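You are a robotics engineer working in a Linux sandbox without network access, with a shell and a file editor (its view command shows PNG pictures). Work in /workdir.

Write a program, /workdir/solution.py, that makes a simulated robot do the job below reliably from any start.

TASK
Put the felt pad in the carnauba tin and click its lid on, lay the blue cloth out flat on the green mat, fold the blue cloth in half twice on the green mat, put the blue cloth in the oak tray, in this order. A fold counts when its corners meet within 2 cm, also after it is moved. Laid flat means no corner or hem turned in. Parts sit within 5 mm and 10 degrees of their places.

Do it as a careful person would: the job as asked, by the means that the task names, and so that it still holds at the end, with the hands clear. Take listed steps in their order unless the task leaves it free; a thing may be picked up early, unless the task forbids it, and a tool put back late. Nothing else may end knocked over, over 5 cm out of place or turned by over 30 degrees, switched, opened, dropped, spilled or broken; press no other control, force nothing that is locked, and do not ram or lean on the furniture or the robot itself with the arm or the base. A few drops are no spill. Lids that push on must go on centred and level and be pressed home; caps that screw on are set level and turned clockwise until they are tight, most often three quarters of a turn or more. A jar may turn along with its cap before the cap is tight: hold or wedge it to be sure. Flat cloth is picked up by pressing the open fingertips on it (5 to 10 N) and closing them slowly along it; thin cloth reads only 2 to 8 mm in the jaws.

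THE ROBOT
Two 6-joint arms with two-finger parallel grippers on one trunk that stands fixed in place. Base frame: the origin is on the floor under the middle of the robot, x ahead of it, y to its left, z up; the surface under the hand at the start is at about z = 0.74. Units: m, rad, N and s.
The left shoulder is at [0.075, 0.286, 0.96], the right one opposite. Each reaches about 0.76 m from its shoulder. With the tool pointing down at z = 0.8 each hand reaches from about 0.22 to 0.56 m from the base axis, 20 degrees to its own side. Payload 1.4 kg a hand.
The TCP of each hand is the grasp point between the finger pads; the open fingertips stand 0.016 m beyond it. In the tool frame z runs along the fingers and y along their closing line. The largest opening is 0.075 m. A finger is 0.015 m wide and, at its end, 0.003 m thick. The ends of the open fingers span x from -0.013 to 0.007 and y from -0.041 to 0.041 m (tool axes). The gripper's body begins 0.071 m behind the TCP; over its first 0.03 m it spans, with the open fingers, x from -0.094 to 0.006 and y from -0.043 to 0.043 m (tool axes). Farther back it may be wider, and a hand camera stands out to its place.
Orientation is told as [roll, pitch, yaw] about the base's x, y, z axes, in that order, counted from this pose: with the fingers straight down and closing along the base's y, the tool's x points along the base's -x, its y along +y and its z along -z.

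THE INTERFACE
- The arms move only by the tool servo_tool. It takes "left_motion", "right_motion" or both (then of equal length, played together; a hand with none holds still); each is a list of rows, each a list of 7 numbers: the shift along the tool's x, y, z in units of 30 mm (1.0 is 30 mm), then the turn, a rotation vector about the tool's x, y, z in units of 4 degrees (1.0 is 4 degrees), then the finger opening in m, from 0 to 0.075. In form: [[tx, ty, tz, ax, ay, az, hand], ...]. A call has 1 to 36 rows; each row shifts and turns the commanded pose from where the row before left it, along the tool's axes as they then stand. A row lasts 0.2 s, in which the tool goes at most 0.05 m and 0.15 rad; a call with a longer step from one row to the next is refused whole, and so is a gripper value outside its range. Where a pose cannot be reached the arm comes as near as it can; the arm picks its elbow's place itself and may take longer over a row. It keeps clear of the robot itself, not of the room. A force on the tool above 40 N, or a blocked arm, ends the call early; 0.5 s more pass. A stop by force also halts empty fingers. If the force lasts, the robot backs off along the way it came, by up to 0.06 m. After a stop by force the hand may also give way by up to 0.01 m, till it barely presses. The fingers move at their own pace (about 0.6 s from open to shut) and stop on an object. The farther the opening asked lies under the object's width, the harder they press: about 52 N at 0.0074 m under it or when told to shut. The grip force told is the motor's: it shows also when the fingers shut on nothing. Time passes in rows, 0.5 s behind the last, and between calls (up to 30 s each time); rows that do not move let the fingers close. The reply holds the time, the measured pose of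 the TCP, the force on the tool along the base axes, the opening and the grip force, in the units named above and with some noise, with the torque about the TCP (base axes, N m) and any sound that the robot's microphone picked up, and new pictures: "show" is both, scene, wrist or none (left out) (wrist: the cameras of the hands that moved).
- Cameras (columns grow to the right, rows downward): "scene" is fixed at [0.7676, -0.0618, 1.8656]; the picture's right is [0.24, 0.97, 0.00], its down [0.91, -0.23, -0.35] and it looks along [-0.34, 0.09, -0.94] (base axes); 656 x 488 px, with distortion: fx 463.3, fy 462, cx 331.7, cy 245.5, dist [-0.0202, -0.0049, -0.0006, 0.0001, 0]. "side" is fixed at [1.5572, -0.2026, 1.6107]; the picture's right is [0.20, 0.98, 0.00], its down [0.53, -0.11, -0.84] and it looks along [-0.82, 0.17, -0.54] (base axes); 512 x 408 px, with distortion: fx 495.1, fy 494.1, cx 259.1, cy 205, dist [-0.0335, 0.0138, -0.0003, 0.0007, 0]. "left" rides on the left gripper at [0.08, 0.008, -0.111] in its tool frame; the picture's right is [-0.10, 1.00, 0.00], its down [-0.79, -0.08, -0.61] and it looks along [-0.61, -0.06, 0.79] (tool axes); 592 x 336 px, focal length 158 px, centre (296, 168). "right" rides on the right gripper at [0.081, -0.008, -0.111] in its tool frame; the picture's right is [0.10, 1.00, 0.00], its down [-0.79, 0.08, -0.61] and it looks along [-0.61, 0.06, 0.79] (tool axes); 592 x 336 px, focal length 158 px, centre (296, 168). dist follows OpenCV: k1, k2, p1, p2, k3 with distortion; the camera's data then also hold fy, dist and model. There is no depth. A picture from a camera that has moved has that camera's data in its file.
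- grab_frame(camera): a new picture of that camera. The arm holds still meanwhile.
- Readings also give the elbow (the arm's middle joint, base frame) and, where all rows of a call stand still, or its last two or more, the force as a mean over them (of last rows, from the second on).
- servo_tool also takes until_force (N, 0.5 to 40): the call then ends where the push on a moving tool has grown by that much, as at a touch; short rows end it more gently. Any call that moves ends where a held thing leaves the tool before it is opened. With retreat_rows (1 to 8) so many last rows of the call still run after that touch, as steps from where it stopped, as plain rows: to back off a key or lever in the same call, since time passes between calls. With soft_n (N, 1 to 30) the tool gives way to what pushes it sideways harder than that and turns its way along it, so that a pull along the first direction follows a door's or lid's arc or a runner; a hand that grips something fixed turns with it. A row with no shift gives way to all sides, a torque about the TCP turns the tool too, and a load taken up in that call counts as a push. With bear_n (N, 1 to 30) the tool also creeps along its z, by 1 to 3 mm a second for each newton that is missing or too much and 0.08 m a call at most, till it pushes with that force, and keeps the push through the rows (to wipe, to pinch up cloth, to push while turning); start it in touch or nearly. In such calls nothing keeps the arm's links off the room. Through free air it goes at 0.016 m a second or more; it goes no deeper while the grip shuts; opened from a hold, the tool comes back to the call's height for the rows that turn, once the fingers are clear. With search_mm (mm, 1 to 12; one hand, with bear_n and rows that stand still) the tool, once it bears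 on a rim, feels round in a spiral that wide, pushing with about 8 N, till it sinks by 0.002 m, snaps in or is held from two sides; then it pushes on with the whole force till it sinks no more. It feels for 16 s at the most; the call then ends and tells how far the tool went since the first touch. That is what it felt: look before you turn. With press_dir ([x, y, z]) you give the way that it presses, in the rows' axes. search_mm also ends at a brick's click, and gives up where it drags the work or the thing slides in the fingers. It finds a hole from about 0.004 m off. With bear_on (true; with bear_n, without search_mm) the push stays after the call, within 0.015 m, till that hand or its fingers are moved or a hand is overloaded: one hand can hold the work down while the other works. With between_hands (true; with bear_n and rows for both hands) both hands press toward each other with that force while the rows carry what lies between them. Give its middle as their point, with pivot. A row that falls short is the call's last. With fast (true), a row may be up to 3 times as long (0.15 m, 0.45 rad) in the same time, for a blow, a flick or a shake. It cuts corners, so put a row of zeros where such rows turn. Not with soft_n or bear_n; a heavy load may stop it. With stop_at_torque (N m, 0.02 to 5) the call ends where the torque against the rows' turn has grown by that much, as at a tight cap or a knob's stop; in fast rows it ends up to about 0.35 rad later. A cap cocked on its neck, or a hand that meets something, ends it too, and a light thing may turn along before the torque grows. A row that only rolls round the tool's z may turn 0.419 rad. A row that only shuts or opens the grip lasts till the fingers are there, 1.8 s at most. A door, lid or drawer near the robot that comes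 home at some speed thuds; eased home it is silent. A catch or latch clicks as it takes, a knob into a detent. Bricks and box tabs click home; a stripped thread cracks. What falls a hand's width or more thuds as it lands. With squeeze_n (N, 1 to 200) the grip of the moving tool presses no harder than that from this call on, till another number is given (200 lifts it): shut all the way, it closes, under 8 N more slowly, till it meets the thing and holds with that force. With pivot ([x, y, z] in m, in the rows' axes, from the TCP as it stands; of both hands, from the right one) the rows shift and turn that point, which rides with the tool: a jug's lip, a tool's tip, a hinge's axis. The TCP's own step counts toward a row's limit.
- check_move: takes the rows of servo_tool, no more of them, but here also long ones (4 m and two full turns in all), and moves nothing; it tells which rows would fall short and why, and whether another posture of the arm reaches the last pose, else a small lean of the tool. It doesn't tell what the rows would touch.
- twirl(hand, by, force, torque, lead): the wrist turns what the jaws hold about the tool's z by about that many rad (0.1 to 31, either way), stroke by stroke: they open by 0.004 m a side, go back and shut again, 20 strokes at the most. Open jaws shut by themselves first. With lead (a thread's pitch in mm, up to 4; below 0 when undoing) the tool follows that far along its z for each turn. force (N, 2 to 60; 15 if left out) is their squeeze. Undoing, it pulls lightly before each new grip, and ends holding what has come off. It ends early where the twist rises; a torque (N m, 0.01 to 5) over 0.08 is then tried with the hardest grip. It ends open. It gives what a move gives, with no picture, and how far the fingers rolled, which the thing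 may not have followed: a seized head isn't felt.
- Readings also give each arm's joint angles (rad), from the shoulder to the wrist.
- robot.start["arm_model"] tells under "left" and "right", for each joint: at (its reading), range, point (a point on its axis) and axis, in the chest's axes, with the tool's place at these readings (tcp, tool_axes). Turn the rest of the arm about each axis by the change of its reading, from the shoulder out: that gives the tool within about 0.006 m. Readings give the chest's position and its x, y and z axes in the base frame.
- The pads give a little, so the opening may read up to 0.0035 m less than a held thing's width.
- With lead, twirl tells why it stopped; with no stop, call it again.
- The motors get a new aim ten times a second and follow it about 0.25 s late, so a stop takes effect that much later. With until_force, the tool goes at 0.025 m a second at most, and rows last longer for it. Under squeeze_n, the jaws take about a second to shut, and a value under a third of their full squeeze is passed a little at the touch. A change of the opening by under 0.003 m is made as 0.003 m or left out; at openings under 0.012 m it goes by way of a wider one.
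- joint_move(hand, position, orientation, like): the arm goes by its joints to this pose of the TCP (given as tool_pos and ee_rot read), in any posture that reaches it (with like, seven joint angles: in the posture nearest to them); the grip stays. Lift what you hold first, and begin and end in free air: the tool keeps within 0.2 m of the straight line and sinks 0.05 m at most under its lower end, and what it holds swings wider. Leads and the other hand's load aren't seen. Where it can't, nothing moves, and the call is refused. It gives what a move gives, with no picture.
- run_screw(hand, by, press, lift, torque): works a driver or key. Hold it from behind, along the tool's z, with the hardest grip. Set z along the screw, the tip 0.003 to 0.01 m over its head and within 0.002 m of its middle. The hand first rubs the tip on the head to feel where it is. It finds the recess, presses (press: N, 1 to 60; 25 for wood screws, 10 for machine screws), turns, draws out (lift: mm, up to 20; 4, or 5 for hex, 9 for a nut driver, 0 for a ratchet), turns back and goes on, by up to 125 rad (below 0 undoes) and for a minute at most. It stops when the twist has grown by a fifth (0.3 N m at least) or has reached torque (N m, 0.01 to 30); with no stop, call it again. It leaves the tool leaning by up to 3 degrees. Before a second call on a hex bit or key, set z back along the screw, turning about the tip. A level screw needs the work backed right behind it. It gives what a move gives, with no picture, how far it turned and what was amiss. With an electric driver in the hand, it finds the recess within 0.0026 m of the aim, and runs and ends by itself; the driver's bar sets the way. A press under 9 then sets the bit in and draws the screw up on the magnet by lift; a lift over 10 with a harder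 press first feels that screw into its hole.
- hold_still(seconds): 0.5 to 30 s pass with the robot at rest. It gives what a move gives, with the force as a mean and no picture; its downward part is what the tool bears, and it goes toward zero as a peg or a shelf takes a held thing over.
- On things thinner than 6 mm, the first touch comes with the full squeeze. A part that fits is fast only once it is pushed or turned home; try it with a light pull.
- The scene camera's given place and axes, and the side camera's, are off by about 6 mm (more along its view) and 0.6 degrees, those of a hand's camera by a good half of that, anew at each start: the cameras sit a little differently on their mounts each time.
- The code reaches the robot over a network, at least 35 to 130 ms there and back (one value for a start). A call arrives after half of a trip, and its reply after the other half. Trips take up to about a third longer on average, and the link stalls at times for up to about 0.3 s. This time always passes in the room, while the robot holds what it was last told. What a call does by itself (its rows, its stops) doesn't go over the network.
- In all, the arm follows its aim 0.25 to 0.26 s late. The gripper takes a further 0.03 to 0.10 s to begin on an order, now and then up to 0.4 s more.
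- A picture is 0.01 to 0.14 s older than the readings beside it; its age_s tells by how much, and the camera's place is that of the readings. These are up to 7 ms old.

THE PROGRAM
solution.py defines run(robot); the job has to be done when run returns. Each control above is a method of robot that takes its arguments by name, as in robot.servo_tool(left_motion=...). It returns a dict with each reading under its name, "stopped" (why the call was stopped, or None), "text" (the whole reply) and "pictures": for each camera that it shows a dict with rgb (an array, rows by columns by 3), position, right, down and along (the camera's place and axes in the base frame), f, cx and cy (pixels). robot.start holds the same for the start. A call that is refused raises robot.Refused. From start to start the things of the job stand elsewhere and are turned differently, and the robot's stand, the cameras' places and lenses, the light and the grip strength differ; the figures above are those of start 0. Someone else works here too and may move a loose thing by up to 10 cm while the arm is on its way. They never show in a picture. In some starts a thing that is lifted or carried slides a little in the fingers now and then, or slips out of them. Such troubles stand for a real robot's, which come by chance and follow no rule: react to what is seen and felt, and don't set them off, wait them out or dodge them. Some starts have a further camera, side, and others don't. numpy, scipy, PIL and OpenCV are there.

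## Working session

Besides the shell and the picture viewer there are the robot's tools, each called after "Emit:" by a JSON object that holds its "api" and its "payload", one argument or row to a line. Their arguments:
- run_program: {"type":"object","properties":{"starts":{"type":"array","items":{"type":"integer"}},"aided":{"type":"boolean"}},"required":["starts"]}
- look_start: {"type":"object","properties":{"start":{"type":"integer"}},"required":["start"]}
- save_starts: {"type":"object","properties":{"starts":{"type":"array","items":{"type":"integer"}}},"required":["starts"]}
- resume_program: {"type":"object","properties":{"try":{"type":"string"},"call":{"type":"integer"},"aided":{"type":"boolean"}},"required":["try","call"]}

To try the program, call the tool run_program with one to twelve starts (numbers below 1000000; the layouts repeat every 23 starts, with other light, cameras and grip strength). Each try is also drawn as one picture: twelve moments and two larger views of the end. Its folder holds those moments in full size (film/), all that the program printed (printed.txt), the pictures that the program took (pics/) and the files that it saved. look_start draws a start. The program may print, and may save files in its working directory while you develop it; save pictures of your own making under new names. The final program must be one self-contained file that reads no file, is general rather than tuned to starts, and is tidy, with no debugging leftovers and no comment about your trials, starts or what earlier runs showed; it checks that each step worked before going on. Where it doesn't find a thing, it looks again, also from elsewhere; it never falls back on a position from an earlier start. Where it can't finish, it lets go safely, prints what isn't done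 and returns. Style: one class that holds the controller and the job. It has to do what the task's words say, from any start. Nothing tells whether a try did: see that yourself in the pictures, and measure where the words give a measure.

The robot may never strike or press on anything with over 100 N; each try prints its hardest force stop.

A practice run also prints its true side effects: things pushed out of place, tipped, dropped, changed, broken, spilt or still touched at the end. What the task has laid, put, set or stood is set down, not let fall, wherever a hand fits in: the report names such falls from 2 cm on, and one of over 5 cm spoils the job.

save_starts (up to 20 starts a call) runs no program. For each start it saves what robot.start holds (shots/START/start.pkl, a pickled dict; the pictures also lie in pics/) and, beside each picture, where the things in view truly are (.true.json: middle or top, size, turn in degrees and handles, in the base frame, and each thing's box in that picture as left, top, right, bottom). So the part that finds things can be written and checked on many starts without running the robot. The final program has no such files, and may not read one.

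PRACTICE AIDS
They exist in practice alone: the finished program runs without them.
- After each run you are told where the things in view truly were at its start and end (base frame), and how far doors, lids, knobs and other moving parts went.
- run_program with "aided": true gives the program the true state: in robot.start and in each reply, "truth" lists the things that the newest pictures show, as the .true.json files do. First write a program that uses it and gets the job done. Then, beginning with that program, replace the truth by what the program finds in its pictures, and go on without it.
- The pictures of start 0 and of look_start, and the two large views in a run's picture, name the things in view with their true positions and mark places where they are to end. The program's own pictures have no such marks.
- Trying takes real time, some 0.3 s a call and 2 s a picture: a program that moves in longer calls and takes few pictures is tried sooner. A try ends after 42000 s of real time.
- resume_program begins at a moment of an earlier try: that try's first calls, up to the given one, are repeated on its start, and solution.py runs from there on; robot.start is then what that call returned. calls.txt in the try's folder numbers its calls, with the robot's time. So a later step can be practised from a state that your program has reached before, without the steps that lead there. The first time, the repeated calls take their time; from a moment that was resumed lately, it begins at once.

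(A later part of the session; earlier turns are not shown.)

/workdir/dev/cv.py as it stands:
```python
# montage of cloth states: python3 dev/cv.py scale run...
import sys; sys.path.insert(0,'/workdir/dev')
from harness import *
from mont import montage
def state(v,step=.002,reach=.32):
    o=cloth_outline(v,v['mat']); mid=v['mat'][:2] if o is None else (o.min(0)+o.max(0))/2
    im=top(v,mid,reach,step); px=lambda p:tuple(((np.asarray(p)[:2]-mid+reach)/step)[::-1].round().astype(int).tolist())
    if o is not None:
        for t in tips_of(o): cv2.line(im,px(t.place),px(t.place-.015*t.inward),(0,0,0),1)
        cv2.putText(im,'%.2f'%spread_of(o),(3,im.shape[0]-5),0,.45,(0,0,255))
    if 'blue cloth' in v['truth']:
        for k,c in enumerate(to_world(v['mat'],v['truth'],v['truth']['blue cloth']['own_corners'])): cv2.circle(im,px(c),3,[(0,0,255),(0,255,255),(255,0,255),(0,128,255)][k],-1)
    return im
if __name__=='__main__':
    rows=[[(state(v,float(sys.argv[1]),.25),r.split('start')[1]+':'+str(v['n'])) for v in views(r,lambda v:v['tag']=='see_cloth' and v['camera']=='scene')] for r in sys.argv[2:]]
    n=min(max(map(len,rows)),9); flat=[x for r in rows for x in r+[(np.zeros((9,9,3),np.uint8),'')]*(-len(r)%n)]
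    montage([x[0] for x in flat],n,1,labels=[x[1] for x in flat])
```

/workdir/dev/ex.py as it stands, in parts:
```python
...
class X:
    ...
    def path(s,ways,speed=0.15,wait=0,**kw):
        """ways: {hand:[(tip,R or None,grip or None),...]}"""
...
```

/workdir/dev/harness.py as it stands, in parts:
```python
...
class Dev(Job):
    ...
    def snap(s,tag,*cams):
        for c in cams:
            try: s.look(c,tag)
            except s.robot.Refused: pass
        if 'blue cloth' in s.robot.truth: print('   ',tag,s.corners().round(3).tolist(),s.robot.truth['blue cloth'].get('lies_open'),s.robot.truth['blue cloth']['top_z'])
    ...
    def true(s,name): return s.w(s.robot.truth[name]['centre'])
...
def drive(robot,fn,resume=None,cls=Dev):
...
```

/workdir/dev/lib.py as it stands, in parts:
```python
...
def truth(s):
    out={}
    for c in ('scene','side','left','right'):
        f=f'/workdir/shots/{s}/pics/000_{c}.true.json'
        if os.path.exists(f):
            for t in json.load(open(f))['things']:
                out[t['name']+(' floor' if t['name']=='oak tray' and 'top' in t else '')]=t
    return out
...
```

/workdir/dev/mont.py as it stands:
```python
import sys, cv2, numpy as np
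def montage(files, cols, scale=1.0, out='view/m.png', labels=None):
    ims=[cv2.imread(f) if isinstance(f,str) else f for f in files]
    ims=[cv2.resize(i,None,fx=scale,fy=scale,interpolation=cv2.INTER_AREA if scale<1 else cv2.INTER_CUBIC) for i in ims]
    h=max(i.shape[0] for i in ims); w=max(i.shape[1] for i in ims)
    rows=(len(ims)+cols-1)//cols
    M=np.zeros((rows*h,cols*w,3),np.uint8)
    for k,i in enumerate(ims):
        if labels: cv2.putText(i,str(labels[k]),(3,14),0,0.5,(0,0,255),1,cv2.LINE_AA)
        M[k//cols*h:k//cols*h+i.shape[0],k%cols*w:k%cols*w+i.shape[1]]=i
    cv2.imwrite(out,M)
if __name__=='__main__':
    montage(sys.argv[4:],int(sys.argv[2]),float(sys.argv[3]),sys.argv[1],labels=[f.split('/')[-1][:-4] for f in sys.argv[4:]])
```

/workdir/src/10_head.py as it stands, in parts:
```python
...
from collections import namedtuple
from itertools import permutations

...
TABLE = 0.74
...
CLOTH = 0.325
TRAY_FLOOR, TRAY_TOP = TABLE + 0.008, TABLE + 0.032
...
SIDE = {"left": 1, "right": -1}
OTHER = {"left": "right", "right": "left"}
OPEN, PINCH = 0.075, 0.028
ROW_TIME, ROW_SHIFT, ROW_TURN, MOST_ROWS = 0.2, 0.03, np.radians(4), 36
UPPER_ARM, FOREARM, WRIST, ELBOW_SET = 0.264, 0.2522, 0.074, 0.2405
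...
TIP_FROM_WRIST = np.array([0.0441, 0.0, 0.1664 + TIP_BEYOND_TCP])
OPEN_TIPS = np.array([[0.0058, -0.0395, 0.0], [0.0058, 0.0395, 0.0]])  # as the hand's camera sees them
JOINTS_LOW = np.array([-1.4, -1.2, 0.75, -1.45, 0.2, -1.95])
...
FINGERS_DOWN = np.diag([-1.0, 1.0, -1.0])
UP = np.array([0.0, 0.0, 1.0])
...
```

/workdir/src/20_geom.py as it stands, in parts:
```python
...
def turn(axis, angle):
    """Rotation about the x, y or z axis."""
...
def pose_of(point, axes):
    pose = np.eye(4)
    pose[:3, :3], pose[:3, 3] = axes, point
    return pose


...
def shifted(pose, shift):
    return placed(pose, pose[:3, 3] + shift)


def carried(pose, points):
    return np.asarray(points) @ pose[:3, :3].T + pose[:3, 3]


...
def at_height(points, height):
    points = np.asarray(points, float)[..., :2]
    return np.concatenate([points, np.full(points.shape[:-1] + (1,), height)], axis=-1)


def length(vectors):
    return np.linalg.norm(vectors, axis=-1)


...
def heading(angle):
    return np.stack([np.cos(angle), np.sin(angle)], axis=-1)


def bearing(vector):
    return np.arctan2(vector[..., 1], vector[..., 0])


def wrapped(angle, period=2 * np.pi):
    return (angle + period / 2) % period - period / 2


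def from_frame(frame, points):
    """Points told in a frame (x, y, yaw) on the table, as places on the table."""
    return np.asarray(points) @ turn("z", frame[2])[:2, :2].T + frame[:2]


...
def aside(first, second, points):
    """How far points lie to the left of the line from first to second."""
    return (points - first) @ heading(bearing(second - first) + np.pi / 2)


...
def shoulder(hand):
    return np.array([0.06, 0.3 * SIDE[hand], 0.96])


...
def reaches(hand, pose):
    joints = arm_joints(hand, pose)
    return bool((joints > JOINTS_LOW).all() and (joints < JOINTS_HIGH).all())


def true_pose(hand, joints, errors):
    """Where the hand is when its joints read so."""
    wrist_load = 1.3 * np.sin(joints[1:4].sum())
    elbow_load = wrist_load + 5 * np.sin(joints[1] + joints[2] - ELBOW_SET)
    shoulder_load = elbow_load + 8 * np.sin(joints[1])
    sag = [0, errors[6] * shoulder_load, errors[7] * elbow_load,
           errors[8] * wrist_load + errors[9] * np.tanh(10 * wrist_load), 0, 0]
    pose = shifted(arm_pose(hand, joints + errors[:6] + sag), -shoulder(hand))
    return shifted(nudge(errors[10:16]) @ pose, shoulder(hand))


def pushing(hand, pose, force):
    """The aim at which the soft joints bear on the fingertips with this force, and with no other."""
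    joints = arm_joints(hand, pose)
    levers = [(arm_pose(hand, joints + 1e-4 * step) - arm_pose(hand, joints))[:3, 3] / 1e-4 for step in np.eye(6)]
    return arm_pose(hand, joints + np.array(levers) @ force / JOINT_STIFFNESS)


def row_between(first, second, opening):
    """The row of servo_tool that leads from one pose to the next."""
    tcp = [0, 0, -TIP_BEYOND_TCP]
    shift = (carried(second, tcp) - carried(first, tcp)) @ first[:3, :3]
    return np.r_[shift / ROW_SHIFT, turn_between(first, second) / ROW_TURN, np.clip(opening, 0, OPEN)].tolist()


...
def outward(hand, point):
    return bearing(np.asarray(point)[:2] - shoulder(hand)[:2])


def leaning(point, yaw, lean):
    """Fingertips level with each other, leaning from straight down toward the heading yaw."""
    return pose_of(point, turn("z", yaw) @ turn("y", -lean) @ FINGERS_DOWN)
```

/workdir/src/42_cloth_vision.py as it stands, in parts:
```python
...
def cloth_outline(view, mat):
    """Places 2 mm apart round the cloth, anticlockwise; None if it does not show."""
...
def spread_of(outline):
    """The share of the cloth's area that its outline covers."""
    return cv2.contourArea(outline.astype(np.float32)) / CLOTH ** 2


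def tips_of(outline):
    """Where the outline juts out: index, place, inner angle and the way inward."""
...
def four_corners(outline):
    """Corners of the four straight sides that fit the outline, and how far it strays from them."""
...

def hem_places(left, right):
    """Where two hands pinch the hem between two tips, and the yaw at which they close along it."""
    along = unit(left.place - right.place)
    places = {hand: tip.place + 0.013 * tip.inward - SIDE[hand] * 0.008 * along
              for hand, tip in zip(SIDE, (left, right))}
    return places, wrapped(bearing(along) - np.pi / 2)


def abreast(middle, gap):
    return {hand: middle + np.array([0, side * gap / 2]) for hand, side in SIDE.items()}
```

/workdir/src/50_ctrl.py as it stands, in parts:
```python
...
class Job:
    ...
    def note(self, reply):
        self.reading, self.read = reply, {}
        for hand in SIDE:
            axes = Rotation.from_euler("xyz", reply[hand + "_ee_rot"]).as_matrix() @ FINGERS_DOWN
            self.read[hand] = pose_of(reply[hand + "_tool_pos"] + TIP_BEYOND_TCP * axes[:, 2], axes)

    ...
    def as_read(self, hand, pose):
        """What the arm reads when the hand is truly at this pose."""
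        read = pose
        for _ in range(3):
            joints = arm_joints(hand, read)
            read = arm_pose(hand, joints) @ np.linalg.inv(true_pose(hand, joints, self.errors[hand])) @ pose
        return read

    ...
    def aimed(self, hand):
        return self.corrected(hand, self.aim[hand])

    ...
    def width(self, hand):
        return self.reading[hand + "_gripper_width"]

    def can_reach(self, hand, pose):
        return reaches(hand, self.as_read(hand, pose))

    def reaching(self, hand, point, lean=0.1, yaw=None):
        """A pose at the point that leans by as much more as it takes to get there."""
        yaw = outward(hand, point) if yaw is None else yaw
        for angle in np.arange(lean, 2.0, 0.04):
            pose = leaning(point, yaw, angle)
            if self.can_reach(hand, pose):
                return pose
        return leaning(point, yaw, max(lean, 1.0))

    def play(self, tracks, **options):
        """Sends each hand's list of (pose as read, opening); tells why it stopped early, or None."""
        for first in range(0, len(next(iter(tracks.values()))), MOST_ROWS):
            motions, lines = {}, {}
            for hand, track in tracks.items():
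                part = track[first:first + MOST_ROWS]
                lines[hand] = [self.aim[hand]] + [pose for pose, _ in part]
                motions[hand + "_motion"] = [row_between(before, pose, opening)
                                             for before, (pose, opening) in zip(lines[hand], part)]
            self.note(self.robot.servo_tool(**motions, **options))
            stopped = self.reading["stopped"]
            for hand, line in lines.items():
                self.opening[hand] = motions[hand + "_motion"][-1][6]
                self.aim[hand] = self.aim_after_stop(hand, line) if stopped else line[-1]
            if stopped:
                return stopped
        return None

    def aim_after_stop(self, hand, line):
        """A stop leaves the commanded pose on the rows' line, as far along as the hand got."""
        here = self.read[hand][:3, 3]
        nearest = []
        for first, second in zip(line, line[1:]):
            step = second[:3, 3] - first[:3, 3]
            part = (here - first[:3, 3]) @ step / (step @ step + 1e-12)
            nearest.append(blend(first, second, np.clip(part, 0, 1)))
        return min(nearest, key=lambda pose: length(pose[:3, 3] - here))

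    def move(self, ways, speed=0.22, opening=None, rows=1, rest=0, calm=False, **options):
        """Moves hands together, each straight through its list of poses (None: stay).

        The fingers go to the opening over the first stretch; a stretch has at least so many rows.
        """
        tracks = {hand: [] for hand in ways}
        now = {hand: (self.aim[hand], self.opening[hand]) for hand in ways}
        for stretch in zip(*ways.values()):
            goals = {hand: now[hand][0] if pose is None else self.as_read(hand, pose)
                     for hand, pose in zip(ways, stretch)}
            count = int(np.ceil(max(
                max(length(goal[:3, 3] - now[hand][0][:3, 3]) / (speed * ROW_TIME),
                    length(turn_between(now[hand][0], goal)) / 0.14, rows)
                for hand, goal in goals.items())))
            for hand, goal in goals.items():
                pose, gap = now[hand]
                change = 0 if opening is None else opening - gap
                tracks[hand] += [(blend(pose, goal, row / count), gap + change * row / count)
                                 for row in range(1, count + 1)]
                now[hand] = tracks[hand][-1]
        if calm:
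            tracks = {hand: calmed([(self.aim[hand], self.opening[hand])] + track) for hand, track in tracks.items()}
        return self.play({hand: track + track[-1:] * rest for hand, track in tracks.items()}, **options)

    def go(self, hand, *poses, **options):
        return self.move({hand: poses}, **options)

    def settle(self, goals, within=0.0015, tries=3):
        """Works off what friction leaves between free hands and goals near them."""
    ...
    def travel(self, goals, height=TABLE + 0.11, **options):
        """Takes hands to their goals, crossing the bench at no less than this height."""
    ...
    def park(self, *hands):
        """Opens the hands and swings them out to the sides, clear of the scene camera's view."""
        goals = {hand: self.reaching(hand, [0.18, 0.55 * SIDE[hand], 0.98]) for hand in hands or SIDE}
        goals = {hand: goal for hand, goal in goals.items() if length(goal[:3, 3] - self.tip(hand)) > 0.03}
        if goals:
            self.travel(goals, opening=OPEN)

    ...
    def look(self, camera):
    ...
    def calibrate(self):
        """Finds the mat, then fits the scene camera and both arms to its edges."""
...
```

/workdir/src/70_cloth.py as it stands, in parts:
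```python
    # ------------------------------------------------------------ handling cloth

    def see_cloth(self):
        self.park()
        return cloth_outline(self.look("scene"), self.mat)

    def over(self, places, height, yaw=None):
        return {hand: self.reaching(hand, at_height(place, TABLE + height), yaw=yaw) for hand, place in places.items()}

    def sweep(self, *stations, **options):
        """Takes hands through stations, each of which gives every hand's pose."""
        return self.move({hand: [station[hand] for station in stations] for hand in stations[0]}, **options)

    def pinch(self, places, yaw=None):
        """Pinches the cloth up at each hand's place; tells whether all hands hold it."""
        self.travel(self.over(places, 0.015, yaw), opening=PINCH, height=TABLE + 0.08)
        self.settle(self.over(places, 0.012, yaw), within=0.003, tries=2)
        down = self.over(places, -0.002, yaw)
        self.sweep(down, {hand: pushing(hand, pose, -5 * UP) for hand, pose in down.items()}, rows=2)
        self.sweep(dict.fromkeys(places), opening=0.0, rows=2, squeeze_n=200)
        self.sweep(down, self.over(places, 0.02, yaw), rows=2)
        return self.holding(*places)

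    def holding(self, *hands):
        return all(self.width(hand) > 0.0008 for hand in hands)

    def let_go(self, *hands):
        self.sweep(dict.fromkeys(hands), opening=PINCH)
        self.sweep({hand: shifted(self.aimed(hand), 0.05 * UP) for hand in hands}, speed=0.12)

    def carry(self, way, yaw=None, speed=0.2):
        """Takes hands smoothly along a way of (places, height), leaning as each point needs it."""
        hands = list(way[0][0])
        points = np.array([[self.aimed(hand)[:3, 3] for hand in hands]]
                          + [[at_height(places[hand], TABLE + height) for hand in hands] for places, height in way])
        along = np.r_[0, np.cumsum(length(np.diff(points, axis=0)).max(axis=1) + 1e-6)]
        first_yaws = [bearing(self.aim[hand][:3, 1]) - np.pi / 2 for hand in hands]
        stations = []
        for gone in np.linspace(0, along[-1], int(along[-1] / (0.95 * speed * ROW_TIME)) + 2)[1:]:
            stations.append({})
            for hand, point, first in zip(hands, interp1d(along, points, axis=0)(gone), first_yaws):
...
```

```bash
cd /workdir && python3 - <<'E'
import re
def sub(f,a,b):
    s=open(f).read(); assert a in s,(f,a); open(f,'w').write(s.replace(a,b))
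def between(f,a,b,new):
    s=open(f).read(); i=s.index(a); k=s.index(b,i); open(f,'w').write(s[:i]+new+s[k:])
open('dev/ed.py','w').write('''def sub(f,a,b):
    f='/workdir/src/'+f; s=open(f).read(); assert s.count(a)==1,(f,a,s.count(a)); open(f,'w').write(s.replace(a,b))
def between(f,a,b,new):
    f='/workdir/src/'+f; s=open(f).read(); i=s.index(a); k=s.index(b,i+1) if b else len(s); open(f,'w').write(s[:i]+new+s[k:])
''')
f='src/50_ctrl.py'
between(f,'    def can_reach','    def move(','''    def can_reach(self, hand, pose):
        return clears_chest(pose) and reaches(hand, self.as_read(hand, pose))

    def reaching(self, hand, point, lean=0.1, yaw=None, level=True):
        """A pose at the point that leans as near to the given angle as the arm allows."""
        yaw = outward(hand, point) if yaw is None else yaw
        toward = yaw if level else outward(hand, point)
        for angle in sorted(np.arange(-0.5, 1.7, 0.04), key=abs):
            pose = leaning(point, toward, lean + angle, yaw - toward)
            if self.can_reach(hand, pose):
                return pose
        return leaning(point, toward, 1.2 if length(point - shoulder(hand)) > 0.6 else 0.0, yaw - toward)

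    def play(self, tracks, **options):
        """Sends each hand's list of (pose as read, opening); tells whether it ran to its end."""
        for first in range(0, len(next(iter(tracks.values()))), MOST_ROWS):
            motions = {}
            for hand, track in tracks.items():
                motions[hand + "_motion"] = []
                for pose, opening in track[first:first + MOST_ROWS]:
                    motions[hand + "_motion"].append(row_between(self.aim[hand], pose, opening))
                    self.aim[hand], self.opening[hand] = pose, opening
            self.note(self.robot.servo_tool(**motions, **options))
            if self.reading["stopped"] or "out of reach" in self.reading["text"]:
                for hand in tracks:
                    self.aim_here(hand)
                return False
        return True

    def aim_here(self, hand):
        """Makes the hand's present pose its aim, which is unknown after a call that ended early."""
        self.aim[hand] = self.read[hand]
        with suppress(self.robot.Refused):
            self.note(self.robot.joint_move(hand=hand, position=self.reading[hand + "_tool_pos"],
                                            orientation=self.reading[hand + "_ee_rot"],
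                                            like=self.reading[hand + "_joint angles"]))

''')
sub('src/10_head.py','from itertools','from contextlib import suppress\nfrom itertools')
sub('src/10_head.py','0.075, 0.028','0.075, 0.038')
between('src/20_geom.py','def leaning','    return pose_of(point, turn("z", yaw)','''def leaning(point, toward, lean, roll=0.0):
    """A pose that leans from straight down toward a heading; without roll its fingertips are level."""
''')
sub('src/20_geom.py','turn("z", yaw) @ turn("y", -lean) @ FINGERS_DOWN','turn("z", toward) @ turn("y", -lean) @ turn("z", roll) @ FINGERS_DOWN')
sub('src/20_geom.py','def true_pose','''def clears_chest(pose):
    (x, y, z), camera = pose[:3, 3], carried(pose, HAND_CAMERA)
    return z > 0.9 or min(abs(y), abs(camera[1])) > 0.48 or (x > 0.235 and camera[0] > 0.183)


def true_pose''')
sub('src/10_head.py','OPEN_TIPS =','HAND_CAMERA = np.array([0.081, 0.0, -0.128])\nOPEN_TIPS =')
between('src/42_cloth_vision.py','def hem_places','def abreast','')
open('src/60_tray.py','w').write('''    # ------------------------------------------------------------ the tray

    def slide_tray(self, shift):
        """Takes the tray by the wall that lies most in line with its middle and slides it over the bench."""
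        grips = [(from_frame(self.tray, 0.109 * heading(side) + along * heading(side + np.pi / 2)), side)
                 for side in np.pi * np.array([0.5, 1, 1.5]) for along in np.linspace(-0.07, 0.07, 8)]
        middle = from_frame(self.tray, [0.04, 0])
        for place, side in sorted(grips, key=lambda grip: abs(aside(middle, middle + shift, grip[0]))):
            facing = outward("right", place + shift / 2)
            yaw = facing + wrapped(self.tray[2] + side + np.pi / 2 - facing, np.pi)
            start, end = (self.reaching("right", at_height(point, TRAY_FLOOR + 0.009), yaw=yaw)
                          for point in (place, place + shift))
            if self.can_reach("right", start) and self.can_reach("right", end):
                self.travel({"right": shifted(start, 0.03 * UP)}, opening=0.04)
                self.settle({"right": shifted(start, 0.03 * UP)}, within=0.003)
                self.go("right", start, speed=0.08)
                self.go("right", None, opening=0.0, squeeze_n=200)
                if self.width("right") > 0.004:
                    self.go("right", end, speed=0.06)
                    self.settle({"right": end}, within=0.003, tries=1)
                self.let_go("right")
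                return

''')
open('src/70_cloth.py','w').write('''    # ------------------------------------------------------------ handling cloth

    def see_cloth(self):
        self.park()
        return cloth_outline(self.look("scene"), self.mat)

    def sweep(self, *stations, **options):
        """Takes hands through stations, each of which gives every hand's pose."""
        return self.move({hand: [station[hand] for station in stations] for hand in stations[0]}, **options)

    def grip_at(self, hand, tip, inset=INSET):
        """The pose on the bench that closes as nearly across a tip of the cloth as the arm allows, or None."""
        point = at_height(tip.place + inset * tip.inward, TABLE)
        facing = outward(hand, point)
        for share in np.linspace(1, 0, 6):
            pose = self.reaching(hand, point, yaw=facing + share * wrapped(bearing(tip.inward) - facing, np.pi))
            if self.can_reach(hand, pose):
                return pose
        return None

    def arms_clear(self, goals):
        motions = {hand + "_motion": [row_between(self.aim[hand], self.as_read(hand, pose), PINCH)]
                   for hand, pose in goals.items()}
        return "other arm" not in self.robot.check_move(**motions)["text"]

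    def pinch(self, tips, inset=INSET, opening=PINCH):
        """Pinches the cloth up at each hand's tip, deeper and wider where that fails; tells whether all hold."""
        for more in (0.0, 0.005, 0.012):
            grips = {hand: self.grip_at(hand, tip, inset + more) for hand, tip in tips.items()
                     if not (more and self.holding(hand))}
            if not grips or any(pose is None for pose in grips.values()):
                break
            if not self.travel(raised(grips, 0.017), opening=opening + 2 * more,
                               height=TABLE + (0.02 if more else 0.08)):
                return False
            self.settle(raised(grips, 0.014), within=0.002, tries=2)
            down = raised(grips, -0.001)
            self.sweep(down, {hand: pushing(hand, pose, -5 * UP) for hand, pose in down.items()}, rows=2)
            self.sweep(dict.fromkeys(grips), opening=0.0, rows=2, squeeze_n=200)
            self.sweep(down, raised(grips, 0.02), rows=2)
        return self.holding(*tips)

    def holding(self, *hands):
        return all(0.0008 < self.width(hand) < 0.025 for hand in hands)

    def let_go(self, *hands):
        self.sweep(dict.fromkeys(hands), opening=PINCH)
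        self.sweep(raised({hand: self.aimed(hand) for hand in hands}, 0.05), speed=0.12)

    def carry(self, way, yaws, speed=0.2):
        """Takes hands smoothly along a way of (places, height); they turn to the yaws on the first stretch."""
        hands = list(way[0][0])
        points = np.array([[self.aimed(hand)[:3, 3] for hand in hands]]
                          + [[at_height(places[hand], TABLE + height) for hand in hands] for places, height in way])
        along = np.r_[0, np.cumsum(length(np.diff(points, axis=0)).max(axis=1) + 1e-6)]
        stations = []
        for gone in np.linspace(0, along[-1], int(along[-1] / (0.95 * speed * ROW_TIME)) + 2)[1:]:
            stations.append({})
            for hand, point in zip(hands, interp1d(along, points, axis=0)(gone)):
                yaw = np.interp(gone, along[:2], [yaw_of(self.aim[hand]), yaws[hand]])
                yaw = np.clip(yaw, *outward(hand, point) + np.array([-1.7, 1.7]))
                stations[-1][hand] = self.reaching(hand, point, yaw=yaw, level=False)
        return self.sweep(*stations, speed=speed, calm=True) and self.holding(*hands)

    def stretch(self):
        """Draws the hands apart until the cloth between them is taut; tells how far apart that is."""
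        for _ in range(10):
            self.sweep({hand: shifted(self.aimed(hand), [0, 0.015 * side, 0]) for hand, side in SIDE.items()}, rows=2)
            gap = self.tip("left")[1] - self.tip("right")[1]
            if self.aimed("left")[1, 3] - self.aimed("right")[1, 3] - gap > 0.014 or not self.holding(*SIDE):
                break
        return gap

    def hang_out(self, tip):
        """Lifts the cloth by one tip and draws it out on the bench, so that its farthest corner trails."""
        x, y = self.spot[0] - 0.02, max(self.mat[1] - 0.09, -0.15)
        if (self.pinch({"left": tip})
                and self.carry([({"left": [x, max(y, tip.place[1] - 0.2)]}, 0.47), ({"left": [x, y]}, 0.47)], ACROSS)):
            self.carry([({"left": [x, y + 0.1]}, 0.41), ({"left": [x, y + 0.5]}, 0.01)], ACROSS)
        self.let_go("left")

    def lay_out(self, tips, for_good):
        """Lifts the cloth by two tips, stretches it and lays it down trailing from the hands.

        For good, it goes on its spot with the held hem near; else beside that, with the trailing hem near.
        """
        middle = self.spot if for_good else np.array([self.spot[0], max(0.0, self.mat[1] + 0.08)])
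        trail = np.array([1 if for_good else -1, 0])
        end = middle - trail * (CLOTH / 2 - 0.014)
        start = np.clip(end + 0.36 * trail, [0.25, -1], [0.72, 1])
        gap = length(tips["left"].place - tips["right"].place) - 0.045
        if self.pinch(tips) and self.carry([(abreast(middle, gap), 0.35), (abreast(start, gap), 0.35)], ACROSS):
            gap = self.stretch() - 0.004
            self.snap("curtain", "side")
            self.carry([(abreast(start, gap), 0.33), (abreast(end + 0.30 * trail, gap), 0.27),
                        (abreast(end + 0.03 * trail, gap), 0.015), (abreast(end, gap), 0.004)], ACROSS, 0.16)
            self.snap("laid", "side", "left")
        self.let_go(*SIDE)

    def best_pair(self, outline, released):
        """The two tips most like neighbouring corners that the hands can take, and how unlike they are."""
        def flaws(left, right):
            bulge = aside(left.place, right.place, outline)
            return (abs(length(left.place - right.place) - CLOTH) + min(bulge.max(), -bulge.min())
                    + 0.01 * (bulge.mean() < 0)
                    + sum(0.04 * abs(tip.angle - np.pi / 2)
                          + 0.03 * any(length(tip.place - place) < 0.06 for place in released)
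                          for tip in (left, right)))

        for left, right in sorted(permutations(tips_of(outline), 2), key=lambda pair: flaws(*pair)):
            hem = left.place - right.place
            if abs(bearing(hem) - np.pi / 2) < 1.1 and 0.18 < length(hem) < 1.12 * CLOTH:
                grips = {"left": self.grip_at("left", left), "right": self.grip_at("right", right)}
                if all(pose is not None for pose in grips.values()) and self.arms_clear(grips):
                    return {"left": left, "right": right}, flaws(left, right)
        return None, np.inf

''')
sub('src/20_geom.py','def carried','''def raised(poses, height):
    return {hand: shifted(pose, height * UP) for hand, pose in poses.items()}


def yaw_of(pose):
    """The heading of a tool, counted as if it were swung upright."""
    axes = pose[:3, :3] @ FINGERS_DOWN
    return np.arctan2(axes[1, 0] - axes[0, 1], axes[0, 0] + axes[1, 1])


def carried''')
sub('src/10_head.py','ROW_TIME,','INSET = 0.02  # from a corner of the cloth to the pinch\nACROSS = {"left": -np.pi / 4, "right": np.pi / 4}  # yaws that close across its near corners\nROW_TIME,')
E
./build.sh; cat > solution.py <<'E'
import sys; sys.path.insert(0,'/workdir/dev')
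from harness import *
def show(j,tag):
    o=j.see_cloth(); j.snap(tag); tips=tips_of(o); c,st=four_corners(o)
    print('STATE',tag,'spread %.2f stray %.3f'%(spread_of(o),st)); return o,tips,c,st
def tray(j):
    w=j.w(j.robot.truth['oak tray floor']['top']); j.tray=np.r_[w[:2],bearing(j.true('oak tray')-w)]; print('TRAY',j.tray); return j.tray
def exp(j):
    j.calibrate(); j.spot=np.clip([.44,0],j.mat[:2]-.035,j.mat[:2]+.03); print('spot',j.spot)
    t0=tray(j); need=from_frame(j.tray,[[-.114,-.114],[.198,-.114],[.198,.114],[-.114,.114]])[:,1].max()-(j.spot[1]-CLOTH/2-.04)
    if need>.01: j.slide_tray(np.array([0,-need]))
    o,tips,c,st=show(j,'heap'); print('TRAY need',need,tray(j)-t0); t=max(tips,key=lambda t:length(t.place-o.mean(0)))
    j.hang_out(t); rel=[]; good=False; hist=''
    for k in range(8):
        o,tips,c,st=show(j,'state'); hist+=' %.2f '%j.robot.truth['blue cloth']['lies_open']
        if spread_of(o)>.94 and st<.012 and good: return 'flat'+hist
        pair,fl=j.best_pair(o,rel); print('PAIR',fl,pair and [t.place for t in pair.values()])
        if fl>.2:
            j.hang_out(max([t for t in tips if j.grip_at('left',t) is not None],key=lambda t:length(t.place-o.mean(0))-.2*t.place[1])); rel=[]; good=False; hist+='H'
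        else:
            good=spread_of(o)>.55 and fl<.06 and aside(pair['left'].place,pair['right'].place,o).mean()>0
            j.lay_out(pair,good); rel=[j.tip(h)[:2] for h in SIDE]; hist+='G' if good else 'L'
    return 'not flat'+hist
def run(robot): drive(robot,exp)
E
```

```text
(no output)
```

Emit:
{"api": "run_program", "payload": {
  "starts": [0,2,4,11,12,16,20,7],
  "aided": true
}}

```text
start 0: the program ran to its end; ended at 177 s after 97 calls; force stops 0; side effects: none; picture: runs/017_start0/film.png
truly, at the start (base frame, m): felt pad middle [0.379, -0.412, 0.757], turned 95.0 degrees; carnauba tin lid middle [0.506, -0.334, 0.765], turned 5.0 degrees; blue cloth middle [0.497, 0.381, 0.759], its own corners [[0.464, 0.439, 0.741], [0.408, 0.352, 0.753], [0.602, 0.358, 0.741], [0.563, 0.501, 0.741]], 25% lying open; green mat top [0.47, 0.02, 0.74], turned -90.0 degrees; oak tray top [0.355, -0.394, 0.748], turned 95.0 degrees; oak tray middle [0.397, -0.39, 0.756], turned 95.0 degrees; carnauba wax tin middle [0.515, -0.429, 0.769], turned 95.0 degrees
truly, at the end (base frame, m): felt pad middle [0.379, -0.412, 0.757], turned 95.0 degrees; carnauba tin lid middle [0.506, -0.334, 0.765], turned 5.0 degrees; blue cloth middle [0.437, 0.025, 0.743], its own corners [[0.285, -0.136, 0.745], [0.603, -0.13, 0.741], [0.584, 0.196, 0.744], [0.268, 0.17, 0.75]], 94% lying open; green mat top [0.47, 0.02, 0.74], turned -90.0 degrees; oak tray top [0.355, -0.394, 0.748], turned 95.0 degrees; oak tray middle [0.397, -0.39, 0.756], turned 95.0 degrees; carnauba wax tin middle [0.515, -0.429, 0.769], turned 95.0 degrees
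flat 0.31 L 0.55 L 0.83 G 0.94  real 612 cpu 4

start 2: the program ran to its end; ended at 311 s after 166 calls; force stops 0; side effects: none; picture: runs/017_start2/film.png
truly, at the start (base frame, m): felt pad middle [0.4, -0.487, 0.757], turned -152.0 degrees; carnauba tin lid middle [0.28, -0.398, 0.765], turned 118.0 degrees; blue cloth middle [0.446, 0.201, 0.76], its own corners [[0.408, 0.254, 0.741], [0.347, 0.184, 0.757], [0.532, 0.161, 0.741], [0.526, 0.308, 0.741]], 24% lying open; green mat top [0.42, -0.18, 0.74], turned -90.0 degrees; oak tray top [0.392, -0.515, 0.748], turned -152.0 degrees; carnauba wax tin middle [0.364, -0.354, 0.769], turned -152.0 degrees; oak tray middle [0.373, -0.478, 0.756], turned -152.0 degrees
truly, at the end (base frame, m): felt pad middle [0.398, -0.546, 0.757], turned -152.0 degrees; carnauba tin lid middle [0.278, -0.458, 0.765], turned 118.0 degrees; blue cloth middle [0.444, -0.16, 0.742], its own corners [[0.59, -0.33, 0.755], [0.612, -0.011, 0.748], [0.293, 0.011, 0.741], [0.288, -0.307, 0.741]], 95% lying open; green mat top [0.42, -0.18, 0.74], turned -90.0 degrees; oak tray top [0.391, -0.575, 0.748], turned -152.0 degrees; oak tray middle [0.371, -0.538, 0.756], turned -152.0 degrees; carnauba wax tin middle [0.362, -0.413, 0.769], turned -152.0 degrees
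flat 0.29 L 0.37 L 0.40 L 0.50 L 0.85 G 0.93 L 0.91 G 0.95  real 1156 cpu 5

start 4: the program ran to its end; ended at 401 s after 208 calls; force stops 0; side effects: none; picture: runs/017_start4/film.png
truly, at the start (base frame, m): felt pad middle [0.512, -0.299, 0.757], turned 146.0 degrees; carnauba tin lid middle [0.533, -0.151, 0.765], turned 56.0 degrees; blue cloth middle [0.575, 0.292, 0.76], its own corners [[0.563, 0.361, 0.741], [0.483, 0.311, 0.752], [0.651, 0.264, 0.742], [0.685, 0.324, 0.741]], 22% lying open; green mat top [0.52, -0.03, 0.74], turned -90.0 degrees; oak tray top [0.484, -0.306, 0.748], turned 146.0 degrees; oak tray middle [0.507, -0.271, 0.756], turned 146.0 degrees
truly, at the end (base frame, m): felt pad middle [0.511, -0.421, 0.757], turned 148.0 degrees; carnauba tin lid middle [0.528, -0.273, 0.765], turned 58.0 degrees; blue cloth middle [0.457, 0.013, 0.744], its own corners [[0.588, 0.189, 0.741], [0.338, 0.148, 0.748], [0.336, -0.155, 0.743], [0.605, -0.122, 0.75]], 80% lying open; green mat top [0.52, -0.03, 0.74], turned -90.0 degrees; oak tray top [0.482, -0.429, 0.748], turned 148.0 degrees; oak tray middle [0.505, -0.393, 0.756], turned 148.0 degrees; carnauba wax tin middle [0.608, -0.324, 0.769], turned 148.0 degrees
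not flat 0.23 H 0.40 L 0.48 L 0.73 G 0.92 L 0.80 G 0.85 L 0.60 G real 1509 cpu 7

start 11: the program ran to its end; ended at 362 s after 181 calls; force stops 0; side effects: none; picture: runs/017_start11/film.png
truly, at the start (base frame, m): felt pad middle [0.442, -0.253, 0.757], turned 67.0 degrees; carnauba tin lid middle [0.59, -0.246, 0.765], turned -23.0 degrees; blue cloth middle [0.518, 0.39, 0.757], its own corners [[0.458, 0.41, 0.741], [0.441, 0.318, 0.75], [0.608, 0.396, 0.741], [0.552, 0.52, 0.745]], 24% lying open; green mat top [0.47, 0.02, 0.74], turned -90.0 degrees; oak tray top [0.429, -0.226, 0.748], turned 67.0 degrees; oak tray middle [0.468, -0.242, 0.756], turned 67.0 degrees; carnauba wax tin middle [0.553, -0.333, 0.769], turned 67.0 degrees
truly, at the end (base frame, m): felt pad middle [0.448, -0.372, 0.757], turned 69.0 degrees; carnauba tin lid middle [0.596, -0.358, 0.765], turned -21.0 degrees; blue cloth middle [0.464, 0.092, 0.744], its own corners [[0.611, 0.223, 0.741], [0.578, -0.016, 0.741], [0.364, -0.069, 0.741], [0.351, 0.242, 0.741]], 74% lying open; green mat top [0.47, 0.02, 0.74], turned -90.0 degrees; oak tray top [0.434, -0.345, 0.748], turned 69.0 degrees; oak tray middle [0.473, -0.36, 0.756], turned 69.0 degrees; carnauba wax tin middle [0.562, -0.447, 0.769], turned 69.0 degrees
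not flat 0.50 L 0.62 L 0.77 G 0.93 L 0.79 G 0.77 L 0.66 G 0.84 L real 1390 cpu 6

start 12: the program ran to its end; ended at 284 s after 142 calls; force stops 0; side effects: none; picture: runs/017_start12/film.png
truly, at the start (base frame, m): felt pad middle [0.382, -0.345, 0.757], turned 147.0 degrees; carnauba tin lid middle [0.4, -0.197, 0.765], turned 57.0 degrees; blue cloth middle [0.4, 0.231, 0.76], its own corners [[0.376, 0.287, 0.741], [0.306, 0.224, 0.741], [0.427, 0.244, 0.786], [0.46, 0.341, 0.741]], 21% lying open; green mat top [0.42, -0.08, 0.74], turned -90.0 degrees; oak tray top [0.353, -0.352, 0.748], turned 147.0 degrees; oak tray middle [0.376, -0.317, 0.756], turned 147.0 degrees; carnauba wax tin middle [0.48, -0.248, 0.769], turned 147.0 degrees
truly, at the end (base frame, m): felt pad middle [0.382, -0.466, 0.757], turned 148.0 degrees; carnauba tin lid middle [0.399, -0.318, 0.765], turned 58.0 degrees; blue cloth middle [0.43, -0.056, 0.742], its own corners [[0.575, -0.23, 0.743], [0.271, -0.199, 0.741], [0.283, 0.106, 0.747], [0.604, 0.088, 0.745]], 96% lying open; green mat top [0.42, -0.08, 0.74], turned -90.0 degrees; oak tray top [0.353, -0.474, 0.748], turned 148.0 degrees; oak tray middle [0.376, -0.438, 0.756], turned 148.0 degrees; carnauba wax tin middle [0.479, -0.369, 0.769], turned 148.0 degrees
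flat 0.24 L 0.34 L 0.76 G 0.92 L 0.85 G 0.96  real 1069 cpu 5

start 16: the program ran to its end; ended at 324 s after 191 calls; force stops 1, the hardest at 60 N; side effects: none; picture: runs/017_start16/film.png
truly, at the start (base frame, m): felt pad middle [0.563, -0.334, 0.757], turned -63.0 degrees; carnauba tin lid middle [0.472, -0.453, 0.765], turned -153.0 degrees; blue cloth middle [0.628, 0.244, 0.757], its own corners [[0.571, 0.268, 0.741], [0.553, 0.182, 0.758], [0.742, 0.267, 0.741], [0.665, 0.367, 0.741]], 27% lying open; green mat top [0.57, -0.13, 0.74], turned -90.0 degrees; oak tray top [0.591, -0.342, 0.748], turned -63.0 degrees; carnauba wax tin middle [0.43, -0.368, 0.769], turned -63.0 degrees; oak tray middle [0.554, -0.361, 0.756], turned -63.0 degrees
truly, at the end (base frame, m): felt pad middle [0.566, -0.433, 0.757], turned -62.0 degrees; carnauba tin lid middle [0.477, -0.552, 0.765], turned -152.0 degrees; blue cloth middle [0.663, 0.048, 0.75], its own corners [[0.661, -0.133, 0.741], [0.588, 0.019, 0.741], [0.784, 0.137, 0.742], [0.544, 0.081, 0.766]], 34% lying open; green mat top [0.57, -0.13, 0.74], turned -90.0 degrees; oak tray top [0.595, -0.441, 0.748], turned -62.0 degrees; oak tray middle [0.558, -0.46, 0.756], turned -62.0 degrees; carnauba wax tin middle [0.433, -0.468, 0.769], turned -62.0 degrees
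not flat 0.32 L 0.32 L 0.32 L 0.32 L 0.32 L 0.32 L 0.33 L 0.34 L real 1000 cpu 5

start 20: the program ran to its end; ended at 335 s after 175 calls; force stops 0; side effects: none; picture: runs/017_start20/film.png
truly, at the start (base frame, m): felt pad middle [0.476, -0.414, 0.757], turned -8.0 degrees; carnauba tin lid middle [0.521, -0.556, 0.765], turned -98.0 degrees; blue cloth middle [0.5, 0.167, 0.758], its own corners [[0.441, 0.196, 0.741], [0.417, 0.104, 0.746], [0.614, 0.184, 0.741], [0.529, 0.294, 0.741]], 28% lying open; green mat top [0.52, -0.18, 0.74], turned -90.0 degrees; oak tray top [0.499, -0.395, 0.748], turned -8.0 degrees; carnauba wax tin middle [0.427, -0.542, 0.769], turned -8.0 degrees; oak tray middle [0.493, -0.437, 0.756], turned -8.0 degrees
truly, at the end (base frame, m): felt pad middle [0.477, -0.49, 0.757], turned -8.0 degrees; carnauba tin lid middle [0.524, -0.632, 0.765], turned -98.0 degrees; blue cloth middle [0.561, -0.034, 0.745], its own corners [[0.436, -0.154, 0.745], [0.625, -0.08, 0.744], [0.624, 0.122, 0.764], [0.401, 0.09, 0.741]], 63% lying open; green mat top [0.52, -0.18, 0.74], turned -90.0 degrees; oak tray top [0.5, -0.471, 0.748], turned -8.0 degrees; oak tray middle [0.494, -0.513, 0.756], turned -8.0 degrees
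not flat 0.43 L 0.52 L 0.42 L 0.32 L 0.51 L 0.70 L 0.69 L 0.65 L real 1314 cpu 6

start 7: the program ran to its end; ended at 170 s after 86 calls; force stops 0; side effects: none; picture: runs/017_start7/film.png
truly, at the start (base frame, m): felt pad middle [0.443, -0.473, 0.757], turned 91.0 degrees; carnauba tin lid middle [0.576, -0.406, 0.765], turned 1.0 degrees; blue cloth middle [0.496, 0.241, 0.758], its own corners [[0.444, 0.27, 0.741], [0.416, 0.173, 0.75], [0.589, 0.243, 0.743], [0.544, 0.37, 0.741]], 26% lying open; green mat top [0.47, -0.08, 0.74], turned -90.0 degrees; oak tray top [0.421, -0.454, 0.748], turned 91.0 degrees; oak tray middle [0.463, -0.453, 0.756], turned 91.0 degrees; carnauba wax tin middle [0.578, -0.501, 0.769], turned 91.0 degrees
truly, at the end (base frame, m): felt pad middle [0.443, -0.473, 0.757], turned 91.0 degrees; carnauba tin lid middle [0.576, -0.406, 0.765], turned 1.0 degrees; blue cloth middle [0.432, -0.055, 0.742], its own corners [[0.591, -0.221, 0.743], [0.282, -0.202, 0.741], [0.271, 0.102, 0.746], [0.592, 0.105, 0.741]], 95% lying open; green mat top [0.47, -0.08, 0.74], turned -90.0 degrees; oak tray top [0.421, -0.454, 0.748], turned 91.0 degrees; oak tray middle [0.463, -0.453, 0.756], turned 91.0 degrees
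flat 0.33 L 0.48 L 0.79 G 0.95  real 630 cpu 3
```

```bash
cd /workdir && python3 dev/cv.py .003 017_start{0,2,4,11,12,16,20,7}; grep -h -i "reach\|left the\|force\|aim_here" runs/017*/log.txt | sed 's/^\(#[0-9]*\).*\(hand out\|held thing\|force\)/\1 \2/' | cut -c1-170 | grep -v aim_here | head -30
```

```text
#83 force on the tool passed its limit at 6 stops so far: 1, the hardest at 60 N
#130 held thing left the tool; the commanded 
```

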